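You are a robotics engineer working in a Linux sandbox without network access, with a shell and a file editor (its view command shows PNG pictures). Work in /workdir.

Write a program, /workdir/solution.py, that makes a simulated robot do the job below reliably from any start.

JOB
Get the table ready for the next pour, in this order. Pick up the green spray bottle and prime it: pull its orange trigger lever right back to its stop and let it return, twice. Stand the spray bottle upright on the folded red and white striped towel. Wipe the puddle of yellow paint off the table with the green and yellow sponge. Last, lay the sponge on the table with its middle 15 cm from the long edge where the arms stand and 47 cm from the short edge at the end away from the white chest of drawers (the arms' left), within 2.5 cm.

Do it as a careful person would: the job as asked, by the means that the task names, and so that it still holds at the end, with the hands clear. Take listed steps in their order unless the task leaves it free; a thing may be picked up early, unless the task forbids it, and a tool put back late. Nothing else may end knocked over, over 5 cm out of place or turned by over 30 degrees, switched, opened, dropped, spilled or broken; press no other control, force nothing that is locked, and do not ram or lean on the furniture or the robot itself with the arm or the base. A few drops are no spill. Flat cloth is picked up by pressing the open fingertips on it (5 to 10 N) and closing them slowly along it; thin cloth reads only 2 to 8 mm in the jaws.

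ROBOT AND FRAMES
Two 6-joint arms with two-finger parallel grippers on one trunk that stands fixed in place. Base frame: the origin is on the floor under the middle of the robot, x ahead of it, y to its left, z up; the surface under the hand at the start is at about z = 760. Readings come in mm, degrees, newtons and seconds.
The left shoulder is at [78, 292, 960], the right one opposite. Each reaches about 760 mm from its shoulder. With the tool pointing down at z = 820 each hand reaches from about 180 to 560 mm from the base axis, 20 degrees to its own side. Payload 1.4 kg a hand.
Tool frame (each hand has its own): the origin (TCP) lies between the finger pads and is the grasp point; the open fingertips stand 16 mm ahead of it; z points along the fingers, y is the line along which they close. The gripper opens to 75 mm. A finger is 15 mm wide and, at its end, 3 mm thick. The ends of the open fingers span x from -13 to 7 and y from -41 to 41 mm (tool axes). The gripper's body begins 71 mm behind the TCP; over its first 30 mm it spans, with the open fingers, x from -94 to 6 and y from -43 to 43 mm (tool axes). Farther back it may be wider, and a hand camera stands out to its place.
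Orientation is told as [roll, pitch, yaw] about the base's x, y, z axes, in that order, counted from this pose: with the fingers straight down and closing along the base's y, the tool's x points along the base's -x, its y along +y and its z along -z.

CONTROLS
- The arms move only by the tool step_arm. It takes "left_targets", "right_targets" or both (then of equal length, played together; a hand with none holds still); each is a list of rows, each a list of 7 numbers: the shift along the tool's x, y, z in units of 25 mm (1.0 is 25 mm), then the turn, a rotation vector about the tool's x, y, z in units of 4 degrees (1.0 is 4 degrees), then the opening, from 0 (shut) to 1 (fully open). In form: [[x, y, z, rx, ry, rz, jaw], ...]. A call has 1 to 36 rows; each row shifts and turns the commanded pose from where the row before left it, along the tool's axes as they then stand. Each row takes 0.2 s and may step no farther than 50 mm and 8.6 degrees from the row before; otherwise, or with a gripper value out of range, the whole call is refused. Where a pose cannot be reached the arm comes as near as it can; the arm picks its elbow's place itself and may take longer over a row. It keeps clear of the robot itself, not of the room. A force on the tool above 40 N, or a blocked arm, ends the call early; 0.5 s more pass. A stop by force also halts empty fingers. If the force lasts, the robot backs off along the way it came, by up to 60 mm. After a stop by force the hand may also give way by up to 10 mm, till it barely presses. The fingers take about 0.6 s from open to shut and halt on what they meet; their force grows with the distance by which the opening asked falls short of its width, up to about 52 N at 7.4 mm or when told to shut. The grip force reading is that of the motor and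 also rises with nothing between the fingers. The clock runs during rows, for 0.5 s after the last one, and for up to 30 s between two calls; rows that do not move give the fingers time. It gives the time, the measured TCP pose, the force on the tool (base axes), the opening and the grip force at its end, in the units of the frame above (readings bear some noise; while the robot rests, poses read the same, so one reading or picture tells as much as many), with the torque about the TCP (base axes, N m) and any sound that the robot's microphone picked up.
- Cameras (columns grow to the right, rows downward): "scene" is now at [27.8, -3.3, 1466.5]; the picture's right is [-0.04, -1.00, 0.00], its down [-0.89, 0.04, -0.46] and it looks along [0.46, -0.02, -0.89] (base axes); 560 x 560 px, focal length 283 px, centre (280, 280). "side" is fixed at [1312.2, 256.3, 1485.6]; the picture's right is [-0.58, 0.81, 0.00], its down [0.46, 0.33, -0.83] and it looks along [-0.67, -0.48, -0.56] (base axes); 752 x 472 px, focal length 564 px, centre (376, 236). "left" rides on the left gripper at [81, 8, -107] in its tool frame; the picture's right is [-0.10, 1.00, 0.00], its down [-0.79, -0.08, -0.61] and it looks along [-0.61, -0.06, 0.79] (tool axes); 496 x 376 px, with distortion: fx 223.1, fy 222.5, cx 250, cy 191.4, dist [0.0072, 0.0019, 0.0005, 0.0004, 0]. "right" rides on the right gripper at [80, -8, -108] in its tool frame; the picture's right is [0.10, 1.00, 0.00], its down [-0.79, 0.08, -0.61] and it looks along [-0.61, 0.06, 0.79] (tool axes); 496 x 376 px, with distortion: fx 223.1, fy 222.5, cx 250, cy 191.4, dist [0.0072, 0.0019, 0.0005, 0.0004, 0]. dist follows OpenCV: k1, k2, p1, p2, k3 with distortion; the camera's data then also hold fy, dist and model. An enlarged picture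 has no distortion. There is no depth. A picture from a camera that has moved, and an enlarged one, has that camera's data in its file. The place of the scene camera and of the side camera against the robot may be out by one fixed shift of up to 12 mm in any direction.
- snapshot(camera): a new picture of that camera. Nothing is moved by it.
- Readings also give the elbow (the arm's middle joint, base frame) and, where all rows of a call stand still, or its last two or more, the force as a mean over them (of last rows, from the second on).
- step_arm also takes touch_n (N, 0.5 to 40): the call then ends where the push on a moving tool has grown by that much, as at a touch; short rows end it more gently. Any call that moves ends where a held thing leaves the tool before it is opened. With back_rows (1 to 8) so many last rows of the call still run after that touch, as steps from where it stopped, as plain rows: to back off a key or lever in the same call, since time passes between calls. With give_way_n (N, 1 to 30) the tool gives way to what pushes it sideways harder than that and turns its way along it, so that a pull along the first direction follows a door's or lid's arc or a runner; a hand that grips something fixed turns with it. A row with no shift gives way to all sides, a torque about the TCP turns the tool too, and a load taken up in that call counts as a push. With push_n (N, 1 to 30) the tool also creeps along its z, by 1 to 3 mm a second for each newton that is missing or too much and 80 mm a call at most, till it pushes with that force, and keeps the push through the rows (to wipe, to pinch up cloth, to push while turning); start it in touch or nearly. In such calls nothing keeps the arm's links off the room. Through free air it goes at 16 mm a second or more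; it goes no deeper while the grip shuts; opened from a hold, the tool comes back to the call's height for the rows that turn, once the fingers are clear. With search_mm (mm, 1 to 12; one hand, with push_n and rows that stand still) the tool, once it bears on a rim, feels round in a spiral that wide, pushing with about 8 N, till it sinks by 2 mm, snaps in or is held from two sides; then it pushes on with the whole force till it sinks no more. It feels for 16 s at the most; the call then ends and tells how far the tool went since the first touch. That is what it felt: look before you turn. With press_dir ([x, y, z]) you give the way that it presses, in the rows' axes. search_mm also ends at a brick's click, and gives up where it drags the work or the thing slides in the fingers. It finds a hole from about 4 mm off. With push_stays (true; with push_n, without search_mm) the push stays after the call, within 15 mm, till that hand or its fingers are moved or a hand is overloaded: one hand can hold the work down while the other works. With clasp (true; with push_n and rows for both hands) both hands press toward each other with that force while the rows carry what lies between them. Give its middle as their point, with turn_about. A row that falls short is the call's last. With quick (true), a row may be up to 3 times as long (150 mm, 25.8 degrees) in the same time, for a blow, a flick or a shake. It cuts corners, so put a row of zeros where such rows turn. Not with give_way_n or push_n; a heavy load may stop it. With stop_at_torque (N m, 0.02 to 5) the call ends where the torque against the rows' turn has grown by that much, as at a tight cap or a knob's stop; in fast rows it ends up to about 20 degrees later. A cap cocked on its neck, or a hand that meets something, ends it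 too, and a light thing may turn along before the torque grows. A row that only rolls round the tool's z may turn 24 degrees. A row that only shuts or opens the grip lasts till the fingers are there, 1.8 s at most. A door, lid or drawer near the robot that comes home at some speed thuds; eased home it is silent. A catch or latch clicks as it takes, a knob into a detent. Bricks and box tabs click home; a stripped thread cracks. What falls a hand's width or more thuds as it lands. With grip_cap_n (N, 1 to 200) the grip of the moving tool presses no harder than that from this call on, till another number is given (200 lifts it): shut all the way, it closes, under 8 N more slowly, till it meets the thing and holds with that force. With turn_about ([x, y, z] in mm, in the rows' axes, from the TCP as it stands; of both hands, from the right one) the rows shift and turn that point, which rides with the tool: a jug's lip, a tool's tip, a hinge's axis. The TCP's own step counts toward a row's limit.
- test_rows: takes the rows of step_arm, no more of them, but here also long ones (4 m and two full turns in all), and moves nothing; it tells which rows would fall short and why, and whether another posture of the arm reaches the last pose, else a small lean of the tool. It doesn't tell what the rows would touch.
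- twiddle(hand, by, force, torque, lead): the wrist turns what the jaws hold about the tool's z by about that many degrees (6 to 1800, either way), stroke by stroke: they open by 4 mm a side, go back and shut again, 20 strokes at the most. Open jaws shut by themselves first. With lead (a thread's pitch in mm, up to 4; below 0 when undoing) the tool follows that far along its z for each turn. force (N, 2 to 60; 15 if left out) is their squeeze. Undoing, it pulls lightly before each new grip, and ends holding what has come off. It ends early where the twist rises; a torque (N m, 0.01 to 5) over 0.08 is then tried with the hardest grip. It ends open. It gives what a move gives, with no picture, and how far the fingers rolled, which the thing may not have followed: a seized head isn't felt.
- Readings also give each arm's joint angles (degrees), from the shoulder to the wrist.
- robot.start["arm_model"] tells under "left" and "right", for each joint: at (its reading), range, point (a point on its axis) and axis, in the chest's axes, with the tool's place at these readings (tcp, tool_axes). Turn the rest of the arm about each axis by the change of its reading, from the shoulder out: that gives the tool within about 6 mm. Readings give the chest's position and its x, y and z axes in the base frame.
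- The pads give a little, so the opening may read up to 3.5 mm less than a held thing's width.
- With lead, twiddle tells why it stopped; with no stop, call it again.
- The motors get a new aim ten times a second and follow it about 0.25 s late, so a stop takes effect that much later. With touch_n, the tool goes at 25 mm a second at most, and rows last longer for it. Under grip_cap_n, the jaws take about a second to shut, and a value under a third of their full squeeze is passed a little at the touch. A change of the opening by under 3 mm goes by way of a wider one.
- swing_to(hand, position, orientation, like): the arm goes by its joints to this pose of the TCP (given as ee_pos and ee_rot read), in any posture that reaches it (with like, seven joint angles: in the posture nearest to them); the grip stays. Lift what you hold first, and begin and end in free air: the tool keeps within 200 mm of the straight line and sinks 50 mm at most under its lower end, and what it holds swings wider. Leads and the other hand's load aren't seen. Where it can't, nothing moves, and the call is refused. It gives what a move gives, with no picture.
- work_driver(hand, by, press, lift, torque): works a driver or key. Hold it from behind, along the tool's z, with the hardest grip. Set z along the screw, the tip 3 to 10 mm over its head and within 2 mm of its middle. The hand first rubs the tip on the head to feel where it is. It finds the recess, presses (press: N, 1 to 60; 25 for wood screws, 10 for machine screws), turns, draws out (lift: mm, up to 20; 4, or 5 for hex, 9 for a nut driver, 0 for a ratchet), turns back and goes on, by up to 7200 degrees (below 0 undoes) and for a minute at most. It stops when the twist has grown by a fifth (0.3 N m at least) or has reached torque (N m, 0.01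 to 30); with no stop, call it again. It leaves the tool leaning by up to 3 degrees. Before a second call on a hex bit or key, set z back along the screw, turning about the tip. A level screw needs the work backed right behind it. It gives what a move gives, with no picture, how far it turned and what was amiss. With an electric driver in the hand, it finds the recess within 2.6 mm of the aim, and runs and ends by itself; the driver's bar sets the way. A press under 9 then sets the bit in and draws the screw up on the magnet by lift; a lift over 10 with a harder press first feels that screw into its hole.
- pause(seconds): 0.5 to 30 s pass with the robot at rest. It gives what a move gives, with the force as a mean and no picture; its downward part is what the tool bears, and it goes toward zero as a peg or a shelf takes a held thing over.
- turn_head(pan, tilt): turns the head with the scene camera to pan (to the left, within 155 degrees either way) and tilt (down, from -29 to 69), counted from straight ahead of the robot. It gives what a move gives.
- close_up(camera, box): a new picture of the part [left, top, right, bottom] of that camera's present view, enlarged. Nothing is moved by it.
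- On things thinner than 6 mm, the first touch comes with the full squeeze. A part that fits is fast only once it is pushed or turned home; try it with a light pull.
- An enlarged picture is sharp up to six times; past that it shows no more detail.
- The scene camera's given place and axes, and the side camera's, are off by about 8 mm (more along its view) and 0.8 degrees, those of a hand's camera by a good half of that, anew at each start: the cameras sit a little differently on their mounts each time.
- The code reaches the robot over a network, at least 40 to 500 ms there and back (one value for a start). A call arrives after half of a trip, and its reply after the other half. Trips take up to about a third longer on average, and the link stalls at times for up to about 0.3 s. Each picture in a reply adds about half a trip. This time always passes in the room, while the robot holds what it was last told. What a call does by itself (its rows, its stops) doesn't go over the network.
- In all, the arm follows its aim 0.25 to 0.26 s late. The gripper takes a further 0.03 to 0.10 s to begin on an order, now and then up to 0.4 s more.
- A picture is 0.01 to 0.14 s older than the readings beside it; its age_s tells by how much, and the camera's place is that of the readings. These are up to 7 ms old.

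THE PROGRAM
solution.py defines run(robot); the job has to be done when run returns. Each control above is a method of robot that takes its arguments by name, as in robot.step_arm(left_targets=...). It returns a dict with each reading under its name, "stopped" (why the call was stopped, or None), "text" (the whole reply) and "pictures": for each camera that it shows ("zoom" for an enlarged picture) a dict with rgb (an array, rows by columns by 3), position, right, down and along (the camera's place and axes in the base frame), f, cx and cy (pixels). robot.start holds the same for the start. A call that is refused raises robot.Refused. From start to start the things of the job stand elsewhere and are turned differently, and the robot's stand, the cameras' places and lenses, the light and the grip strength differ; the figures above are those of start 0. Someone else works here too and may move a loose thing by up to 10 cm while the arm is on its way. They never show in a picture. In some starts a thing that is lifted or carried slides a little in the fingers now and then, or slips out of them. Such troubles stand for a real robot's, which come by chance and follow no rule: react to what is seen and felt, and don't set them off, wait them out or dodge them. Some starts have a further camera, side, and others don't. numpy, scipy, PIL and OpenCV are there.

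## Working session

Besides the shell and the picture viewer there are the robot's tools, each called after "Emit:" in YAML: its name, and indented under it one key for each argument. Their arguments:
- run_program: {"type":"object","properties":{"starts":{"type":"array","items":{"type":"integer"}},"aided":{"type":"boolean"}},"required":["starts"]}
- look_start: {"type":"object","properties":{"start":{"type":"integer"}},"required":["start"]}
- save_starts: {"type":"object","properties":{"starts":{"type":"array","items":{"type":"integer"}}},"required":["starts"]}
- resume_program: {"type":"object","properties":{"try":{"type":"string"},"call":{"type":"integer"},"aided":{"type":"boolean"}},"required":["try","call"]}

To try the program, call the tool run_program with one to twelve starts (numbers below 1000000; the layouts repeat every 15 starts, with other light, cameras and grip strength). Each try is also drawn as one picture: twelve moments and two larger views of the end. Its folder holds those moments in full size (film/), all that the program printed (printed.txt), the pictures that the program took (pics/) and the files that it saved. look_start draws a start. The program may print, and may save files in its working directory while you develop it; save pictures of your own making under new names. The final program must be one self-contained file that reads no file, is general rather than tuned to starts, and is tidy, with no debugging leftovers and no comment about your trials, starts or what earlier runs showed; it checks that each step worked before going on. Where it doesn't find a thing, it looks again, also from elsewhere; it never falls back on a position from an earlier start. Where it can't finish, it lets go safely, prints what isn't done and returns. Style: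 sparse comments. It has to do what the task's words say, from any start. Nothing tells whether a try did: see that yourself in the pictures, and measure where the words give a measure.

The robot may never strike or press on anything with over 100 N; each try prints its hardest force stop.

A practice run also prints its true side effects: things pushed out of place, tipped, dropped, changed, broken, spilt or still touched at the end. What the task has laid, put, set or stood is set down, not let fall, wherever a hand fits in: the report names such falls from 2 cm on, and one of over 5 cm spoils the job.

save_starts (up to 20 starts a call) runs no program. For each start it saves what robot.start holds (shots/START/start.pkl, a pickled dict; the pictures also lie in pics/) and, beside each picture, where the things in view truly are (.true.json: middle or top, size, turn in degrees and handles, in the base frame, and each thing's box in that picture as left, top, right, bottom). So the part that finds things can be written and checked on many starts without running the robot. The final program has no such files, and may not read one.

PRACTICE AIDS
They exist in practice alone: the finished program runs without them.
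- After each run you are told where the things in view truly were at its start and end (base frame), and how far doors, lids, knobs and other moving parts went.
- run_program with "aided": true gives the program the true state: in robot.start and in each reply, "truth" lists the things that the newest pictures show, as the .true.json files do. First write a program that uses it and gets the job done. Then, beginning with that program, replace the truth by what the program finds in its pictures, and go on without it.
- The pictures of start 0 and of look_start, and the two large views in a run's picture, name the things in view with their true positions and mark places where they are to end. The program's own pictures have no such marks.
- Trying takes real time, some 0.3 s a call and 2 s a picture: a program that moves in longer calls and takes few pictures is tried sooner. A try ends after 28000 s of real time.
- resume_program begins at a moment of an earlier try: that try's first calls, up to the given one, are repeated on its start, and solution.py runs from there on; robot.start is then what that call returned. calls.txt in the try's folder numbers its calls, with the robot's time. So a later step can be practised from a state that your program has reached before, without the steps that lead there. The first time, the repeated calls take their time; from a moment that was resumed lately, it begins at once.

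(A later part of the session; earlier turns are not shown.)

```bash
cd /workdir/dev; cat p_job.py
```

```text
PARKED = np.array([-10, -15, 85, 50, 90, 0.0])
HEAD_GRIP = np.array([3, 0, 204.0])  # grasp points, each in its thing's frame
TRIGGER_GRIP = np.array([13.5, 0, 157.0])
SPONGE_GRIP = np.array([0, 0, 8.0])
CARRY = 35.0  # the carried bottle's height over the table
SPONGE_Z = TABLE_Z + 16
WIPE_FORCE = 4.5
FREE_DEPTH, CLUTTER_Z = 400.0, 895.0  # the canvas and the paints take up the back of the table
GOAL_IN, GOAL_ALONG = 150.0, 470.0
RIM = 8.0  # allowance for the table's end reaching beyond its visible outline
WIDE_LOOKS = (0, 35, -30)


def balls_of(shape, pose):
    return np.c_[pose[0] + shape.balls[:, :3] @ pose[1].T, shape.balls[:, 3]]


def gap(a, b):
    return (np.linalg.norm(a[:, None, :3] - b[None, :, :3], axis=-1) - a[:, 3:] - b[:, 3]).min()


def lean(pose):
    return np.degrees(np.arccos(np.clip(pose[1][2, 2], -1, 1)))


def upright(xy, z, yaw):
    return np.array([xy[0], xy[1], z], float), rz(yaw)


def yaw_of(pose):
    return azimuth(pose[1][:, 0])


def flat_distance(a, b):
    return np.linalg.norm((a - b)[..., :2], axis=-1)


def off_segment(P, a, b):
    d = b - a
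    return np.linalg.norm(P - a - d * np.clip((P - a) @ d / (d @ d + 1e-9), 0, 1)[..., None], axis=-1)


def spots_between_arms():
    return [np.array([x, y, TABLE_Z]) for x in range(300, 526, 25) for y in range(-100, 101, 25)]


class Head:
    """The head camera, calibrated anew for each way it looks."""

    def __init__(self, robot):
        self.robot, self.pan, self.fixes, self.wide = robot, None, {}, None

    def look(self, pan=0):
        if pan != self.pan:
            self.robot.turn_head(pan=pan, tilt=62)
            self.pan = pan
        view = View(self.robot.snapshot(camera='scene')['pictures']['scene'])
        if pan not in self.fixes:
            prior = (self.fixes[0], (7, 7, 7, .05, .05, .05)) if self.fixes else ()
            self.fixes[pan], support = calibrate(view, *prior)
            print('calibrated', pan, self.fixes[pan], support) #D
        self.wide = view.corrected(self.fixes[pan])
        return self.wide

    def zoom(self, P, radius):
        half = int(max(47, radius * self.wide.f[0] / self.wide.depth(P)))
        u, v = np.clip(self.wide.project(P), half, self.wide.size - half).astype(int).tolist()
        reply = self.robot.close_up(camera='scene', box=[u - half, v - half, u + half, v + half])
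        return View(reply['pictures']['zoom']).corrected(self.fixes[self.pan])


class Job:
    def __init__(self, robot):
        self.robot, self.head = robot, Head(robot)
        self.left, self.right = Arm(robot, 'left'), Arm(robot, 'right')
        self.places, self.table, self.towel, self.stripes, self.paint = {}, None, None, None, None
        self.pulls = 0

    # Room and routes

    def on_table(self, P):
        """Distances of P from the table's left edge and from its near edge."""
        corner, yaw = self.table
        return (P - corner) @ heading(yaw), (P - corner) @ heading(yaw + 90)

    def table_point(self, along, inward):
        corner, yaw = self.table
        return corner + along * heading(yaw) + inward * heading(yaw + 90)

    def clearance(self, balls, others=()):
        P, r = balls[:, :3], balls[:, 3]
        past_plate = np.hypot(np.maximum(P[:, 0] - PLATE['front'], 0), np.maximum(P[:, 2] - PLATE['z'], 0))
        gaps = [P[:, 2] - TABLE_Z - r, past_plate - r]
        if self.table:
            gaps.append(np.hypot(np.maximum(FREE_DEPTH - self.on_table(P)[1], 0), np.maximum(P[:, 2] - CLUTTER_Z, 0)) - r)
        return min([np.min(gaps)] + [gap(balls, other) for other in others])

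    def obstacles(self, arm, but=None):
        other = self.left if arm is self.right else self.right
        things = [balls_of(shape, pose) for shape, pose in self.places.items() if shape is not but]
        return [arm_balls(other.hand, other.q)] + things

    def ease(self, arm, poses, others=()):
        """How freely the arm takes all these poses: the least of joint slack (degrees) and room (half mm)."""
        least = min(slack(arm.hand, *pose) for pose in poses)
        if least > 0:
            room = min(self.clearance(arm_balls(arm.hand, joints_for(arm.hand, *pose)), others) for pose in poses)
            least = min(least, room / 2)
        return least

    def best_yaw(self, arm, hold, points, near, others=()):
        """The heading, close to near, with which the arm can freely have a thing at all the points."""
        def ease(yaw):
            poses = [compose((P, rz(yaw)), inverse(hold)) for P in points]
            return self.ease(arm, poses + [raised(poses[0], 25), backed(poses[-1], 90)], others)

        yaw = max(near + np.arange(-180, 180, 10), key=lambda yaw: min(ease(yaw), 20) - abs(yaw - near) / 30)
        return yaw, ease(yaw)

    def travel(self, arm, q):
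        """Takes the empty hand to these joint angles by a way that keeps clear of things."""
        others = self.obstacles(arm)

        def room(at):
            p, R = pose_at(arm.hand, at)
            tips = np.array([np.r_[p + R @ [0, y, 5], 12] for y in (-40, 40)])
            return self.clearance(np.vstack([arm_balls(arm.hand, at), tips]), others)

        def detours(at):
            pose = pose_at(arm.hand, at)
            poses = [raised(backed(pose, back), up) for back, up in ((0, 70), (60, 0), (50, 70), (0, 140), (60, 140))]
            return [[]] + [[joints_for(arm.hand, *via)] for via in poses if slack(arm.hand, *via) > 0]

        def worth(stops):
            least = min(room(a + k * (b - a)) for a, b in zip(stops, stops[1:]) for k in np.linspace(0, 1, 14))
            return min(least, 35) - 3 * len(stops)

        way = max(([arm.want] + a + b + [q] for a in detours(arm.want) for b in detours(q)), key=worth)
        print('  travel', arm.hand, len(way), round(worth(way) + 3 * len(way))) #D
        for stop in way[1:]:
            arm.sweep(stop)

    def park(self, arm):
        if abs(arm.want - PARKED).max() > 2:
            self.travel(arm, PARKED + 1)
            arm.swing(PARKED)
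        arm.offset = SAME

    # Looking

    def find(self, shape):
        for pan in WIDE_LOOKS:
            for guess in candidates(shape, self.head.look(pan))[:3]:
                view = self.head.zoom(middle(shape, guess), shape.radius + 15)
                near_towel = self.towel is not None and flat_distance(guess[0], self.towel) < 150
                pose, share = max((fit_resting(shape, view, guess, floor) for floor in (TABLE_Z, TOWEL_Z)[:1 + near_towel]),
                                  key=lambda fit: fit[1])
                print('find', shape.name, pose[0], round(yaw_of(pose)), round(lean(pose)), round(share, 2)); truth(shape, pose); show(shape, view, pose) #D
                if share > .55:
                    self.places[shape] = pose
                    return pose
        raise Trouble(f'the {shape.name} is not to be seen')

    def find_towel(self):
        for pan in WIDE_LOOKS:
            centre, whole, stripes = find_towel(self.head.look(pan))
            print('towel', centre, whole) #D
            if whole > .8:
                self.towel, self.stripes = centre, stripes
                return
        raise Trouble('the towel is not to be seen as a whole')

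    def towel_moved(self):
        """Whether red stripes now show outside the patch where they were."""
        P, red = red_stripes(self.head.look())
        points = P[red & (flat_distance(P, self.towel) < 220)]
        outline = cv2.convexHull(self.stripes[:, :2].astype('f4'))
        outside = sum(cv2.pointPolygonTest(outline, point[:2].tolist(), True) < -12 for point in points)
        print('  stripes', len(self.stripes), len(points), outside) #D
        return outside > .06 * len(self.stripes) + .05 * len(points)

    def find_paint(self):
        for pan in WIDE_LOOKS:
            view = self.head.look(pan)
            marks = paint_marks(view, colours(view)['yellow'], np.array([500, 0]), 400, self.places.items())
            marks = [mark for mark in marks if len(mark) > 300 and 0 < self.on_table(mark.mean(0))[1] < FREE_DEPTH]
            if marks:
                return marks[0]
        return None

    def survey(self):
        for arm in (self.left, self.right):
            self.park(arm)
        views = [self.head.look(0)]
        for pan in (35, 60):
            views.append(self.head.look(pan))
            self.table = find_table(views)
            if self.table:
                break
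        else:
            raise Trouble("the table's edges are not to be seen")
        print('table', self.table) #D
        self.find_towel()
        self.find(SPONGE)

    def steer(self, arm, shape, spot, mm, deg):
        """Finds the hand's error against a thing from the hand's camera."""
        view, pose = arm.view(), self.places[shape]
        pivot = pose[0] + pose[1] @ spot
        seen, share = follow(shape, view, pose, pivot, [mm] * 3 + [deg] * 3)
        print('  steer', arm.hand, shape.name, seen[0] + seen[1] @ spot - pivot, rotvec(seen[1] @ pose[1].T), round(share, 2)); show(shape, view, seen) #D
        if share < .5 or np.linalg.norm(seen[0] + seen[1] @ spot - pivot) > 2.5 * mm + 6:
            raise Trouble(f'the {shape.name} is not where it was')
        arm.learn_offset(seen, pose)

    def check_hold(self, arm):
        """Measures anew how the thing sits in the fingers."""
        shape = arm.thing
        if arm.opening < shape.widths[0]:
            raise Trouble(f'the {shape.name} has slipped out')
        view = arm.view()
        view = view.moved(*compose(inverse(arm.pose), (view.pos, view.axes)))
        seen, share = follow(shape, view, arm.hold, np.zeros(3), (6, 1, 6, 1, 5, 1))
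        print('  hold', arm.hand, arm.opening, inverse(seen)[0], rotvec(seen[1] @ arm.hold[1].T), round(share, 2)); show(shape, view, seen) #D
        if share < .3:
            raise Trouble(f'the {shape.name} does not sit in the hand as it did')
        arm.hold = seen
        if np.linalg.norm(inverse(seen)[0] - arm.grasp_point) > 12:
            raise Trouble(f'the {shape.name} has slid too far in the fingers')

    def check_carried(self, arm):
        """Finds the hand's error from where the head camera sees the bottle that it carries."""
        believed = arm.carried
        view = self.head.zoom(middle(BOTTLE, believed), BOTTLE.radius + 20)
        seen, share = follow(BOTTLE, view, believed, arm.pose[0], (6, 6, 6, 2, 2, 2))
        print('  carried', believed[0], seen[0] - believed[0], rotvec(seen[1] @ believed[1].T), round(share, 2)); show(BOTTLE, view, seen); truth(BOTTLE, believed, seen) #D
        if share > .45:
            arm.learn_offset(believed, seen)

    # Picking up and letting go

    def close_in(self, arm, shape, grasp, backs):
        """Brings the open hand to a grasp, given in the thing's frame, steering by its camera."""
        self.travel(arm, arm.joints(backed(compose(self.places[shape], grasp), backs[0])))
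        self.steer(arm, shape, grasp[0], 12, 4)
        for back in backs[1:]:
            self.centre_on(arm, shape, grasp, back)

    def centre_on(self, arm, shape, grasp, back):
        goal = backed(compose(self.places[shape], grasp), back)
        for _ in range(4):
            arm.move(goal, 15)
            arm.settle()
            self.steer(arm, shape, grasp[0], 4, 1.5)
            miss = abs((arm.pose[0] - goal[0]) @ goal[1])
            print('  miss', back, miss) #D
            if (miss < (3.5, 2.5, 4)).all():
                return
        if (miss > (7, 5, 8)).any():
            raise Trouble(f'the {arm.hand} hand does not come to the {shape.name}')

    def pick(self, arm, shape, grasp, backs):
        self.close_in(arm, shape, grasp, backs)
        arm.grip(0.0, 8, grip_cap_n=shape.squeeze)
        if not shape.widths[0] < arm.opening < shape.widths[1]:
            raise Trouble(f'the fingers did not close on the {shape.name} as they should')
        arm.thing, arm.hold = shape, compose(inverse(arm.pose), self.places.pop(shape))
        arm.grasp_point = grasp[0]
        self.check_hold(arm)
        arm.load_at = arm.hold[0] + arm.hold[1] @ shape.centre
        arm.move(raised(arm.target, 8), 2, load=-shape.weight * UP)

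    def bring(self, arm, pose, step=15.0, load=None):
        arm.move(compose(pose, inverse(arm.hold)), step, load)

    def put_down(self, arm, pose):
        """Lowers the thing until it rests with a light push, opens the hand and takes it away."""
        self.bring(arm, pose, 3)
        arm.trim = np.zeros(6)
        self.bring(arm, raised(pose, -3), .6, load=.5 * UP)
        print('  put', arm.carried[0] - pose[0], round(lean(arm.carried), 1), arm.force); truth(arm.thing, arm.carried) #D
        for jaw in np.linspace(min(1.0, arm.opening / 75 + .1), 1, 3):
            arm.grip(jaw, 2)
        self.places[arm.thing] = arm.carried
        arm.thing, arm.load = None, np.zeros(3)
        arm.move(backed(arm.target, 100), 15)
        self.park(arm)

    def recover(self):
        """Sets down what the hands still hold and parks them."""
        for arm in (self.left, self.right):
            if arm.thing and arm.opening < arm.thing.widths[0]:
                self.places[arm.thing] = raised(arm.carried, TABLE_Z - arm.carried[0][2])
                arm.thing, arm.load = None, np.zeros(3)
            if arm.halted:
                arm.swing(arm.q)
            if arm.thing is BOTTLE:
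                self.stand_bottle(arm, self.nearest_stand(arm))
            elif arm.thing is SPONGE:
                self.put_down(arm, upright(arm.carried[0], SPONGE_Z, yaw_of(arm.carried)))
            elif abs(arm.want - PARKED).max() > 2:
                if arm.opening > 5:
                    arm.grip(1.0)
                arm.move(backed(arm.target, 70), 15)
                self.park(arm)
            if arm.jaw < 1:
                arm.grip(1.0)

    # The bottle

    def is_free(self, P):
        """Whether the bottle could stand at P, clear of the other things."""
        things = [(self.places[SPONGE][0], 105), (self.towel, 145)]
        if self.paint is not None:
            things.append((self.paint.mean(0), 85))
        return 70 < self.on_table(P)[1] < FREE_DEPTH - 70 and all(flat_distance(P, Q) > r for Q, r in things)

    def nearest_stand(self, arm):
        here, yaw = arm.carried[0], yaw_of(arm.carried)
        spots = [P for P in [np.r_[here[:2], TABLE_Z]] + spots_between_arms() if self.is_free(P)]
        P = min(spots + [self.towel] * (self.pulls == 2 or not spots), key=lambda P: flat_distance(P, here))
        return P, rz(self.best_yaw(arm, arm.hold, [P], yaw)[0])

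    def head_grasp(self, arm, pose):
        """The best grasp from the sides of the spray head, and how freely the arm takes it."""
        options = []
        for grasp in ((HEAD_GRIP, tool(az, tilt)) for tilt in (55, 50, 60, 45, 65, 40) for az in (0, 180)):
            at = compose(pose, grasp)
            ease = self.ease(arm, [at, backed(at, 110), raised(at, CARRY)])
            if ease > 0 and arm is self.right:
                ease = min(ease, self.best_yaw(arm, inverse(grasp), [self.towel], yaw_of(pose))[1])
            options.append((grasp, ease))
        return max(options, key=lambda option: min(option[1], 15))

    def carry_bottle(self, arm, pose):
        now = compose(arm.target, arm.hold)
        past_sponge = off_segment(self.places[SPONGE][0][:2], now[0][:2], pose[0][:2]) < 95
        far = flat_distance(now[0], pose[0]) > 15 or abs(wrap(yaw_of(now) - yaw_of(pose))) > 10
        z = max(pose[0][2], TABLE_Z + (48 if past_sponge and far else 0))
        if z > now[0][2] + 6:
            self.bring(arm, upright(now[0], z, yaw_of(now)), 8)
        self.bring(arm, upright(pose[0], z, yaw_of(pose)))
        if z > pose[0][2]:
            self.bring(arm, pose, 8)
        arm.settle(3)

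    def stand_bottle(self, arm, pose):
        self.carry_bottle(arm, raised(pose, 18))
        self.check_carried(arm)
        self.bring(arm, raised(pose, 12), 5)
        arm.settle(3)
        self.put_down(arm, pose)

    def turn_for_right_hand(self, pose):
        """The left hand stands the bottle where, and as, the right one can take it."""
        grasp, ease = self.head_grasp(self.left, pose)
        if ease < 0:
            raise Trouble('neither hand can take the bottle by its head')

        def reach(hand, there, grasp):
            at = compose(there, grasp)
            return min(slack(hand, *at), slack(hand, *backed(at, 110)))

        def worth(there):
            ease = min(reach('left', there, grasp), max(reach('right', there, (HEAD_GRIP, tool(az, 55))) for az in (0, 180)))
            return min(ease, 25) - flat_distance(there[0], pose[0]) / 20 - abs(wrap(yaw_of(there) - yaw_of(pose))) / 20

        spots = [pose[0]] + [P for P in spots_between_arms() if self.is_free(P)]
        there = max(((P, rz(yaw_of(pose) + spin)) for P in spots for spin in range(-120, 121, 15)), key=worth)
        print('turn to', there[0], yaw_of(there), worth(there)) #D
        self.pick(self.left, BOTTLE, grasp, (110, 55, 0))
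        self.stand_bottle(self.left, there)

    def take_bottle(self):
        for _ in range(3):
            pose = self.find(BOTTLE)
            if lean(pose) > 45:
                raise Trouble('the bottle lies on its side')
            grasp, ease = self.head_grasp(self.right, pose)
            print('grasp', rotvec(grasp[1]), round(ease)) #D
            if ease > 6:
                return self.pick(self.right, BOTTLE, grasp, (110, 55, 0))
            self.turn_for_right_hand(pose)
        raise Trouble('the right hand cannot take the bottle')

    def priming_place(self):
        """Where the right hand should hold the bottle, and the left hand's grasp round neck and trigger."""
        here, options = self.right.carried[0], []
        for P in [P for P in [here] + spots_between_arms() if self.is_free(P)] or [here]:
            for yaw in range(0, 360, 10):
                pose = upright(P, TABLE_Z + CARRY, yaw)
                held = slack('right', *compose(pose, inverse(self.right.hold)))
                for side in (90, -90) if held > 0 else ():
                    grasp = (TRIGGER_GRIP - 4 * heading(side), tool(side, 89))
                    at = compose(pose, grasp)
                    ease = min(held, slack('left', *at), slack('left', *backed(at, 100)), 22)
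                    options.append((ease - flat_distance(P, here) / 25, pose, grasp))
        for worth, pose, grasp in sorted(options, key=lambda option: -option[0]):
            at = compose(pose, grasp)
            if self.ease(self.left, [at, backed(at, 100), backed(at, 150)]) > 4:
                print('prime at', pose[0], yaw_of(pose), round(azimuth(at[1][:, 2])), worth) #D
                return pose, grasp
        raise Trouble('there is no room to prime the bottle')

    def trigger_angle(self):
        view = self.left.view()
        seen, share = follow(BOTTLE, view, self.places[BOTTLE], self.left.pose[0], (5, 5, 5, 3, 3, 3))
        print('  trigger', trigger_angle(view, seen), self.left.opening, round(share, 2)); trig(); show(BOTTLE, view, seen) #D
        return trigger_angle(view, seen)

    def pull_trigger(self):
        """One squeeze and release; true if the lever was seen at its stop and then back at rest."""
        self.left.grip(0.0, 10, grip_cap_n=35)
        pulled = 34 < self.left.opening < 57 and self.trigger_angle() > 13
        self.left.grip(1.0, 6)
        return pulled and self.trigger_angle() < 7

    def prime(self):
        left, right = self.left, self.right
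        self.find(BOTTLE)
        self.paint = self.find_paint()
        self.take_bottle()
        pose, grasp = self.priming_place()
        self.carry_bottle(right, pose)
        self.check_hold(right)
        self.check_carried(right)
        self.places[BOTTLE] = right.carried
        self.close_in(left, BOTTLE, grasp, (100, 45))
        for _ in range(4):
            if self.pulls < 2:
                self.centre_on(left, BOTTLE, grasp, 0)
                self.pulls += self.pull_trigger()
        left.move(backed(left.target, 100), 15)
        self.park(left)
        if self.pulls < 2:
            raise Trouble('the trigger did not go back to its stop')

    def bottle_stands(self):
        pose = self.find(BOTTLE)
        return lean(pose) < 8 and flat_distance(pose[0], self.towel) < 30 and not self.towel_moved()

    def stand_on_towel(self):
        arm = self.right
        if not arm.thing:
            if self.bottle_stands():
                return
            self.take_bottle()
        self.check_hold(arm)
        for _ in range(3):
            if self.towel_moved():
                self.carry_bottle(arm, raised(self.nearest_stand(arm), CARRY))
                self.find_towel()
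            pose = self.towel, rz(self.best_yaw(arm, arm.hold, [self.towel], yaw_of(arm.carried))[0])
            self.carry_bottle(arm, raised(pose, 18))
            self.check_hold(arm)
            if not self.towel_moved():
                break
        self.stand_bottle(arm, pose)
        if not self.bottle_stands():
            raise Trouble('the bottle does not stand on the middle of the towel')

    # The sponge

    def take_sponge(self, needed):
        """Picks up the sponge across its width, so that it can be had at the needed points."""
        arm, pose, options = self.left, self.find(SPONGE), []
        others = self.obstacles(arm, SPONGE)
        for tilt in (30, 25, 35, 20, 15, 10):
            for az in (0, 180):
                grasp = (SPONGE_GRIP, tool(az, tilt))
                at = compose(pose, grasp)
                ease = self.ease(arm, [at, backed(at, 90)], others)
                if ease > 0:
                    ease = min(ease, self.best_yaw(arm, inverse(grasp), needed, yaw_of(pose), others)[1])
                options.append((grasp, ease))
        grasp, ease = max(options, key=lambda option: min(option[1], 10))
        print('sponge grasp', rotvec(grasp[1]), ease) #D
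        if ease < 0:
            raise Trouble('the left hand cannot take the sponge')
        self.sponge_yaw = yaw_of(pose)
        self.pick(arm, SPONGE, grasp, (90, 42, 0))
        self.bring(arm, raised(arm.carried, 14), 8)

    def strokes(self, paint):
        """A path to and fro along the table that covers the paint several times."""
        along, inward = self.on_table(paint)
        ends = along.min() - 40, along.max() + 40
        mid, half = (inward.min() + inward.max()) / 2, max(np.ptp(inward) / 2 - 10, 10)
        lanes = [mid, *np.linspace(mid - half, mid + half, int(half / 12) + 2), mid, mid]
        return [self.table_point(ends[(i + k) % 2], lane) + (SPONGE_Z - TABLE_Z) * UP
                for i, lane in enumerate(lanes) for k in (0, 1)]

    def rub(self, arm, path):
        yaw, ease = self.best_yaw(arm, arm.hold, path, yaw_of(arm.carried), self.obstacles(arm))
        print('rub', yaw, ease) #D
        self.bring(arm, (path[0] + 18 * UP, rz(yaw)))
        arm.settle(3)
        self.check_hold(arm)
        self.bring(arm, (path[0], rz(yaw)), 4)
        self.bring(arm, (path[0] - 4 * UP, rz(yaw)), 1, load=WIPE_FORCE * UP)
        for P in path[1:]:
            if flat_distance(P, compose(arm.target, arm.hold)[0]) > 1:
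                self.bring(arm, (P - 4 * UP, rz(yaw)), 14)
                print('  stroke', arm.carried[0] - P, arm.force, arm.opening); truth(SPONGE, arm.carried) #D
        self.bring(arm, (path[-1], rz(yaw)), 1, load=np.zeros(3))
        self.bring(arm, (path[-1] + 20 * UP, rz(yaw)), 6)

    def paint_left(self, arm, paint):
        """Holds the sponge aside and looks at the place where the paint was."""
        centre, eye = paint.mean(0), self.head.look().pos
        along, inward = self.on_table(centre)
        options = []
        for du, dn in ((du, dn) for du in (-130, -170, -210, 130) for dn in (0, -50, -100)):
            P = self.table_point(along + du, inward + dn) + (SPONGE_Z + 20 - TABLE_Z) * UP
            yaw, ease = self.best_yaw(arm, arm.hold, [P], yaw_of(arm.carried), self.obstacles(arm))
            if ease > 3:
                balls = arm_balls(arm.hand, joints_for(arm.hand, *compose((P, rz(yaw)), inverse(arm.hold))))
                options.append((min((off_segment(balls[:, :3], eye, centre) - balls[:, 3]).min(), 45), (P, rz(yaw))))
        if not options:
            raise Trouble('the hand cannot get out of the way of the view')
        clear, pose = max(options, key=lambda option: option[0])
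        self.bring(arm, pose)
        view = self.head.zoom(centre, 130)
        marks = [mark for mark in paint_marks(view, yellow_tinge(view), centre, 80, [(SPONGE, arm.carried)])
                 if len(mark) > 5 and flat_distance(mark.mean(0), arm.carried[0]) > 75]
        print('aside', pose[0], clear, [len(m) for m in marks]); show(SPONGE, view, arm.carried) #D
        return np.vstack(marks) if marks else None

    def wipe(self):
        arm = self.left
        self.find(SPONGE)
        paint = self.find_paint()
        paint = self.paint = self.paint if paint is None else paint
        if paint is None:
            raise Trouble('the paint is not to be seen')
        print('paint', len(paint), paint.mean(0)) #D
        self.take_sponge(self.strokes(paint))
        for _ in range(4):
            self.rub(arm, self.strokes(paint))
            paint = self.paint_left(arm, self.paint)
            if paint is None:
                return
        raise Trouble('some paint is left on the table')

    def lay_sponge(self):
        arm = self.left
        goal = self.table_point(GOAL_ALONG - RIM, GOAL_IN) + (SPONGE_Z - TABLE_Z) * UP
        if not arm.thing:
            if flat_distance(self.find(SPONGE)[0], goal) < 9:
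                return
            self.take_sponge([goal])
        pose = goal, rz(self.best_yaw(arm, arm.hold, [goal], self.sponge_yaw, self.obstacles(arm))[0])
        self.bring(arm, raised(pose, 16))
        self.check_hold(arm)
        self.bring(arm, raised(pose, 10), 5)
        arm.settle()
        self.put_down(arm, pose)
        off = flat_distance(self.find(SPONGE)[0], goal)
        print('sponge off', off) #D
        if off > 9:
            raise Trouble(f'the sponge lies {off:.0f} mm off its place')

    def attempt(self, step, tries=6):
        for _ in range(tries):
            try:
                step()
                return True
            except (Trouble, self.robot.Refused) as trouble:
                print(f'{step.__name__}: {trouble}')
            for _ in range(3):
                try:
                    self.recover()
                    break
                except (Trouble, self.robot.Refused) as trouble:
                    print(f'letting go: {trouble}')
        return False

    def do(self):
        steps = [(self.survey, 'finding the things'), (self.prime, 'priming the bottle'),
                 (self.stand_on_towel, 'standing the bottle on the towel'), (self.wipe, 'wiping up the paint'),
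                 (self.lay_sponge, 'laying the sponge in its place')]
        for i, (step, _) in enumerate(steps):
            if not self.attempt(step):
                print('Not done:', ', '.join(name for _, name in steps[i:]))
                return
        print('Done.')


def run(robot):
    robot = Logged(robot) #D
    Job(robot).do()
```

```bash
cd /workdir/dev; cat p_arm.py p_cam.py
```

```text
SIDE = {'left': 1.0, 'right': -1.0}
SAME = (np.zeros(3), np.eye(3))
DOWN = np.diag([-1.0, 1.0, -1.0])
AHEAD = np.array([[0, 0, 1.0], [0, 1, 0], [-1, 0, 0]])
JOINT_LO = np.array([-148, -88, 25, -88, 2, -118.0])
JOINT_HI = np.array([173, 118, 175, 88, 178, 118.0])
STIFFNESS = np.array([40, 80, 80, 13, 8, 6.0])  # N m per radian
FRICTION = np.array([.2, .42, .42, .35, .28, .28])  # degrees by which a joint trails
# balls (x, y, z, radius) that cover the hand behind its fingertips, in tool axes
HAND_BALLS = np.array([(81, 0, -107, 26), (35, 0, -110, 20), (-44, 30, -90, 48), (-44, -30, -90, 48),
                       (-44, 0, -140, 45), (-35, 48, -45, 24), (-35, -48, -45, 24)], float)


def cos_sin(deg):
    return math.cos(math.radians(deg)), math.sin(math.radians(deg))


def rx(deg):
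    c, s = cos_sin(deg)
    return np.array([[1, 0, 0], [0, c, -s], [0, s, c]])


def ry(deg):
    c, s = cos_sin(deg)
    return np.array([[c, 0, s], [0, 1, 0], [-s, 0, c]])


def rz(deg):
    c, s = cos_sin(deg)
    return np.array([[c, -s, 0], [s, c, 0], [0, 0, 1]])


def rotvec(R):
    return np.degrees(Rot.from_matrix(R).as_rotvec())


def tool(az, tilt):
    """Tool axes with the fingers swung from straight down by tilt toward az, closing level."""
    return rz(az) @ ry(-tilt) @ DOWN


def joints_for(hand, p, R):
    s = SIDE[hand]
    w = p - 166.3 * R[:, 2] - 44 * R[:, 0] - [60, 300 * s, 960]
    az = azimuth(w)
    M = rz(-az) @ R @ AHEAD.T
    pitch = np.degrees(np.arctan2(-M[2, 0], M[0, 0]))
    yaw = np.degrees(np.arcsin(np.clip(M[1, 0], -1, 1)))
    X = (ry(pitch) @ rz(yaw)).T @ M
    u = np.hypot(w[0], w[1]) - 20 - 74 * np.cos(np.radians(pitch))
    v = w[2] + 74 * np.sin(np.radians(pitch))
    d, upper, fore = np.hypot(u, v), 264.0, np.hypot(245, 60)
    if not 30 < d < upper + fore - 1:
        return None
    shoulder = np.degrees(np.arctan2(u, v) - np.arccos((upper ** 2 + d * d - fore ** 2) / (2 * upper * d)))
    elbow = 180 - np.degrees(np.arccos((upper ** 2 + fore ** 2 - d * d) / (2 * upper * fore)) - np.arctan2(60, 245))
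    roll = np.degrees(np.arctan2(X[2, 1], X[1, 1]))
    return np.array([-s * az, shoulder, elbow, pitch - shoulder - elbow + 90, 90 + s * yaw, -s * roll])


def skeleton(hand, q):
    """The places of the shoulder, elbow, two wrist joints and TCP, and the tool's axes."""
    s = SIDE[hand]
    R = rz(-s * q[0])
    points = [np.array([60, 300 * s, 960.0]) + 20 * R[:, 0]]
    for bend, link in ((q[1], (0, 0, 264)), (q[2] - 90, (245, 0, 60)), (q[3], (74, 0, 0))):
        R = R @ ry(bend)
        points.append(points[-1] + R @ link)
    R = R @ rz(s * (q[4] - 90)) @ rx(-s * q[5])
    return points + [points[-1] + R @ [166.3, 0, -44]], R @ AHEAD


def pose_at(hand, q):
    points, R = skeleton(hand, q)
    return points[-1], R


def slack(hand, p, R):
    """Degrees left to the nearest joint limit at this pose; negative out of reach."""
    q = joints_for(hand, p, R)
    return -99.0 if q is None else min((q - JOINT_LO).min(), (JOINT_HI - q).min())


def arm_balls(hand, q):
    (_, elbow, wrist, neck, p), R = skeleton(hand, q)
    links = [np.r_[elbow + k * (wrist - elbow), 48] for k in (0, .25, .5, .75, 1)] + [np.r_[neck, 48]]
    return np.vstack([links, np.c_[p + HAND_BALLS[:, :3] @ R.T, HAND_BALLS[:, 3]]])


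def give(hand, q, force, point):
    """Degrees by which the soft joints yield to a force on a point of the tool."""
    def work(angles):
        p, R = pose_at(hand, angles)
        return (p + R @ point) @ force / 1000

    torque = np.array([work(q + d) - work(q - d) for d in np.eye(6) * .01]) / np.radians(.02)
    return np.degrees(torque / STIFFNESS)


def compose(a, b):
    return a[0] + a[1] @ b[0], a[1] @ b[1]


def inverse(a):
    return -a[0] @ a[1], a[1].T


def backed(pose, mm):
    return pose[0] - mm * pose[1][:, 2], pose[1]


def raised(pose, mm):
    return pose[0] + mm * UP, pose[1]


def apart(a, b):
    """Distance in mm and angle in degrees between two poses."""
    return np.linalg.norm(a[0] - b[0]), np.linalg.norm(rotvec(a[1].T @ b[1]))


def eased(count):
    t = np.arange(1, count + 1) / count
    return t * t * (3 - 2 * t)


class Trouble(Exception):
    """A step did not work as meant."""


class Arm:
    """One arm. Its aim leads the wanted joint angles by what load and friction take away."""

    def __init__(self, robot, hand):
        self.robot, self.hand = robot, hand
        self.jaw, self.load, self.load_at = 1.0, np.zeros(3), np.zeros(3)
        self.offset = SAME  # the true tool pose, seen from the one that is read
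        self.thing, self.hold, self.halted = None, None, False
        self.read(robot.start)
        self.rest_here()
        self.fix, self.fix_share = calibrate_hand(View(robot.start['pictures'][hand]), *self.reading)

    @property
    def pose(self):
        return compose(self.reading, self.offset)

    @property
    def target(self):
        return compose(pose_at(self.hand, self.want), self.offset)

    @property
    def carried(self):
        return compose(self.pose, self.hold)

    def view(self):
        view = View(self.robot.snapshot(camera=self.hand)['pictures'][self.hand])
        if self.fix_share < .85 and self.opening > 74:
            self.fix, self.fix_share = max((self.fix, self.fix_share), calibrate_hand(view, *self.reading),
                                           key=lambda fit: fit[1])
        view = view.corrected(self.fix)
        return view.moved(*compose(self.pose, compose(inverse(self.reading), (view.pos, view.axes))))

    def learn_offset(self, believed, true):
        """Takes the difference between two poses of one thing for the hand's own error."""
        self.offset = compose(inverse(self.reading), compose(true, compose(inverse(believed), self.pose)))

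    def read(self, reply):
        h = self.hand
        self.reading = (np.array(reply[h + '_ee_pos'], float),
                        Rot.from_euler('xyz', reply[h + '_ee_rot'], degrees=True).as_matrix() @ DOWN)
        self.q = np.delete(np.array(reply[h + '_joint angles'], float), 2)
        self.opening = reply[h + '_opening']
        self.force = np.array(reply.get(h + '_mean force', reply[h + '_ft_force']), float)

    def rest_here(self):
        self.want, self.aim, self.lean, self.trim = self.q, self.q, np.zeros(6), np.zeros(6)

    def joints(self, pose):
        """Joint angles for the pose, with the fingers nodding a little if it is just out of reach."""
        p, R = compose(pose, inverse(self.offset))
        for nod in sorted(np.arange(-9, 9.1, .5), key=abs):
            if slack(self.hand, p, R @ ry(nod)) > 2:
                return joints_for(self.hand, p, R @ ry(nod))
        raise Trouble(f'the {self.hand} hand cannot reach {p.round()}')

    def play(self, path, load=None, jaw=None, **options):
        """Follows a list of joint angles, while the expected load goes over to a new one."""
        before, after = self.load, self.load if load is None else np.array(load, float)
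        self.jaw = self.jaw if jaw is None else jaw
        p, R = pose_at(self.hand, self.aim)
        rows = []
        for q, share in zip(path, eased(len(path))):
            self.load = before + share * (after - before)
            self.lean = np.clip(self.lean + 4 * (q - self.want), -FRICTION, FRICTION)
            aim = q + self.lean + self.trim - give(self.hand, q, self.load, self.load_at)
            distance, angle = apart((p, R), pose_at(self.hand, aim))
            for k in np.linspace(0, 1, int(max(distance / 42, angle / 7.5)) + 2)[1:]:
                p1, R1 = pose_at(self.hand, self.aim + k * (aim - self.aim))
                rows.append([*((p1 - p) @ R / 25).tolist(), *(rotvec(R.T @ R1) / 4).tolist(), float(self.jaw)])
                p, R = p1, R1
            self.want, self.aim = q, aim
        for first in range(0, len(rows), 36):
            reply = self.robot.step_arm(**{self.hand + '_targets': rows[first:first + 36]}, **options)
            self.read(reply)
            if reply['stopped']:
                self.halted = True
                self.rest_here()
                raise Trouble(f"the {self.hand} arm was stopped: {reply['stopped']}")

    def line(self, pose, step):
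        p, R = self.target
        w = rotvec(R.T @ pose[1])
        count = int(1.5 * max(np.linalg.norm(pose[0] - p), 5 * np.linalg.norm(w)) / step) + 2
        return [self.joints((p + k * (pose[0] - p), R @ turn(k * w))) for k in eased(count)]

    def move(self, pose, step=25.0, load=None):
        self.play(self.line(pose, step), load)

    def sweep(self, q, step=7.0):
        self.trim = np.zeros(6)
        self.play([self.want + k * (q - self.want) for k in eased(int(1.5 * abs(q - self.want).max() / step) + 2)])

    def settle(self, within=2.0, tries=4):
        """Leads the aim on until the joints have come to the wanted pose."""
        for _ in range(tries):
            distance, angle = apart(self.pose, self.target)
            print('   settle', self.hand, round(distance, 1), round(angle, 1)) #D
            if distance < within and angle < 1.2:
                return
            error = np.clip(self.want - joints_for(self.hand, *self.reading), -3, 3)
            error[abs(error) < .06] = 0
            self.trim += np.where(error * self.lean > 0, .9, .4) * error
            self.lean = np.where(error == 0, self.lean, np.sign(error) * FRICTION)
            self.play([self.want] * 2)

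    def swing(self, q):
        """A short move to absolute joint angles, after which the aim is known for sure."""
        aim = q - give(self.hand, q, self.load, self.load_at)
        p, R = pose_at(self.hand, aim)
        self.read(self.robot.swing_to(hand=self.hand, position=p.tolist(), like=np.insert(aim, 2, 0).tolist(),
                                      orientation=Rot.from_matrix(R @ DOWN).as_euler('xyz', degrees=True).tolist()))
        self.rest_here()
        self.want, self.aim, self.halted = q, aim, False

    def grip(self, jaw, rows=4, **options):
        self.play([self.want] * rows, jaw=jaw, **options)
import math

import cv2
import numpy as np
from scipy.ndimage import gaussian_filter1d, map_coordinates
from scipy.optimize import least_squares
from scipy.spatial import ConvexHull
from scipy.spatial.transform import Rotation as Rot

TABLE_Z = 760.0
TOWEL_Z = TABLE_Z + 17
UP = np.array([0.0, 0.0, 1.0])
PLATE = dict(back=-74.8, front=163.8, half=427.5, z=860.0)


def unit(v):
    return np.asarray(v, float) / np.linalg.norm(v)


def turn(vec_deg):
    return Rot.from_rotvec(np.radians(vec_deg)).as_matrix()


def heading(deg):
    return np.array([np.cos(np.radians(deg)), np.sin(np.radians(deg)), 0.0])


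def azimuth(v):
    return float(np.degrees(np.arctan2(v[1], v[0])))


def wrap(deg, period=360.0):
    return (deg + period / 2) % period - period / 2


class View:
    """A picture with its pinhole camera; the axes' columns are right, down and along."""

    def __init__(self, pic):
        self.rgb = np.ascontiguousarray(pic['rgb'])
        self.pos = np.array(pic['position'], float)
        self.axes = Rot.from_matrix(np.array([pic['right'], pic['down'], pic['along']], float).T).as_matrix()
        self.f = np.array([pic['f'], pic.get('fy', pic['f'])], float)
        self.c = np.array([pic['cx'], pic['cy']], float)
        if pic.get('dist') is not None:
            K = np.array([[self.f[0], 0, self.c[0] - .5], [0, self.f[1], self.c[1] - .5], [0, 0, 1]])
            self.rgb = cv2.undistort(self.rgb, K, np.array(pic['dist'], float))
        self.size = np.array(self.rgb.shape[1::-1])

    def moved(self, pos, axes):
        other = object.__new__(View)
        other.__dict__.update(self.__dict__, pos=pos, axes=axes)
        return other

    def corrected(self, fix):
        return self.moved(self.pos + self.axes @ fix[:3], self.axes @ turn(fix[3:]))

    def depth(self, P):
        return (np.asarray(P, float) - self.pos) @ self.axes[:, 2]

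    def project(self, P):
        d = (np.asarray(P, float) - self.pos) @ self.axes
        return self.c + self.f * d[..., :2] / np.maximum(d[..., 2:], 1.0)

    def rays(self, uv):
        xy = (np.asarray(uv, float) - self.c) / self.f
        return np.concatenate([xy, np.ones_like(xy[..., :1])], -1) @ self.axes.T

    def on_plane(self, uv, z):
        d = self.rays(uv)
        return self.pos + d * ((z - self.pos[2]) / np.minimum(d[..., 2:], -1e-3))

    def inside(self, uv, border=0):
        return ((uv > border) & (uv < self.size - border)).all(-1)


def sample(img, uv, order=1):
    return map_coordinates(img, [uv[..., 1] - .5, uv[..., 0] - .5], order=order, mode='nearest')


def trace_edge(view, img, a, b, outward, reach, least):
    """Pixels of the straight edge near the line a-b at which img rises outward."""
    P = a + np.linspace(0, 1, 120)[:, None] * (b - a)
    uv = view.project(P)
    keep = view.inside(uv, reach + 3) & (view.depth(P) > 100)
    if keep.sum() < 12:
        return np.zeros((0, 2))
    P, uv = P[keep], uv[keep]
    t = unit(uv[-1] - uv[0])
    n = np.array([-t[1], t[0]])
    n *= np.sign(n @ (view.project(P[0] + outward) - uv[0]))
    offs = np.arange(-reach - 2, reach + 2.01, .25)
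    rise = gaussian_filter1d(sample(img, uv[:, None] + offs[:, None] * n), 3, axis=1, order=1) * 4
    vote = np.clip(rise / least, 0, None) ** .5
    rows, s = np.arange(len(uv)), (uv - uv[0]) @ t / np.linalg.norm(uv[-1] - uv[0])
    ends = np.arange(8, len(offs) - 8, 2)
    cols = np.rint(ends[:, None, None] * (1 - s) + ends[None, :, None] * s).astype(int)
    best = cols.reshape(-1, len(s))[np.minimum(vote, 1 + .2 * vote)[rows, cols].sum(-1).argmax()]
    found = []
    for i, k in zip(rows, best):
        k += rise[i, k - 5:k + 6].argmax() - 5
        lo, mid, hi = rise[i, k - 1:k + 2]
        if mid > least and mid >= max(lo, hi):
            found.append(uv[i] + n * (offs[k] + .125 * (lo - hi) / min(lo - 2 * mid + hi, -1e-6)))
    return np.array(found).reshape(-1, 2)


def off_line(view, uv, a, b):
    """Signed pixel distances of uv from the picture of the line a-b."""
    n = np.cross(a - view.pos, b - view.pos) @ view.axes
    return (view.rays(uv) @ view.axes) @ n / np.linalg.norm(n[:2]) * view.f[0]


def plate_edges():
    back, front, half, z = (PLATE[k] for k in ('back', 'front', 'half', 'z'))
    c = np.array([[back, half, z], [back, -half, z], [front, -half, z], [front, half, z]])
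    return [(c[i], c[(i + 1) % 4], heading(180 + 90 * i)) for i in range(4)]


def robust_fit(misfit, x, spread, scales):
    """Least squares about the prior x +- spread, with outliers weighted down step by step."""
    x0, weight = np.array(x, float), 1.0
    for scale in scales:
        x = least_squares(lambda y: np.r_[misfit(y) * weight / .5, (y - x0) / spread], x, x_scale=spread).x
        weight = 1 / np.sqrt(1 + (misfit(x) / scale) ** 2)
    return x


def calibrate(view, prior=np.zeros(6), spread=(7, 7, 11, .6, .6, .6)):
    """The head camera's pose error, from the outline of the robot's own base plate."""
    edges, spread = plate_edges(), np.array(spread, float)
    warm = view.rgb.astype('f4') @ np.array([1.3, .4, -.7], 'f4')
    plain = view.rgb.astype('f4') @ np.array([.6, .4, 0], 'f4')
    fix = prior
    for img, reach, which in ((warm, 15, (0, 1, 3)), (warm, 5, range(4)), (plain, 2, range(4))):
        marks = {k: trace_edge(view.corrected(fix), img, *edges[k], reach, 5.0) for k in which}

        def misfit(x):
            return np.concatenate([off_line(view.corrected(x), uv, *edges[k][:2]) for k, uv in marks.items()])

        fix = robust_fit(misfit, prior, spread, (2, 1, .5, .3, .3))
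    support = [int((abs(off_line(view.corrected(fix), marks[k], *edges[k][:2])) < .5).sum()) for k in range(4)]
    return fix, support
```

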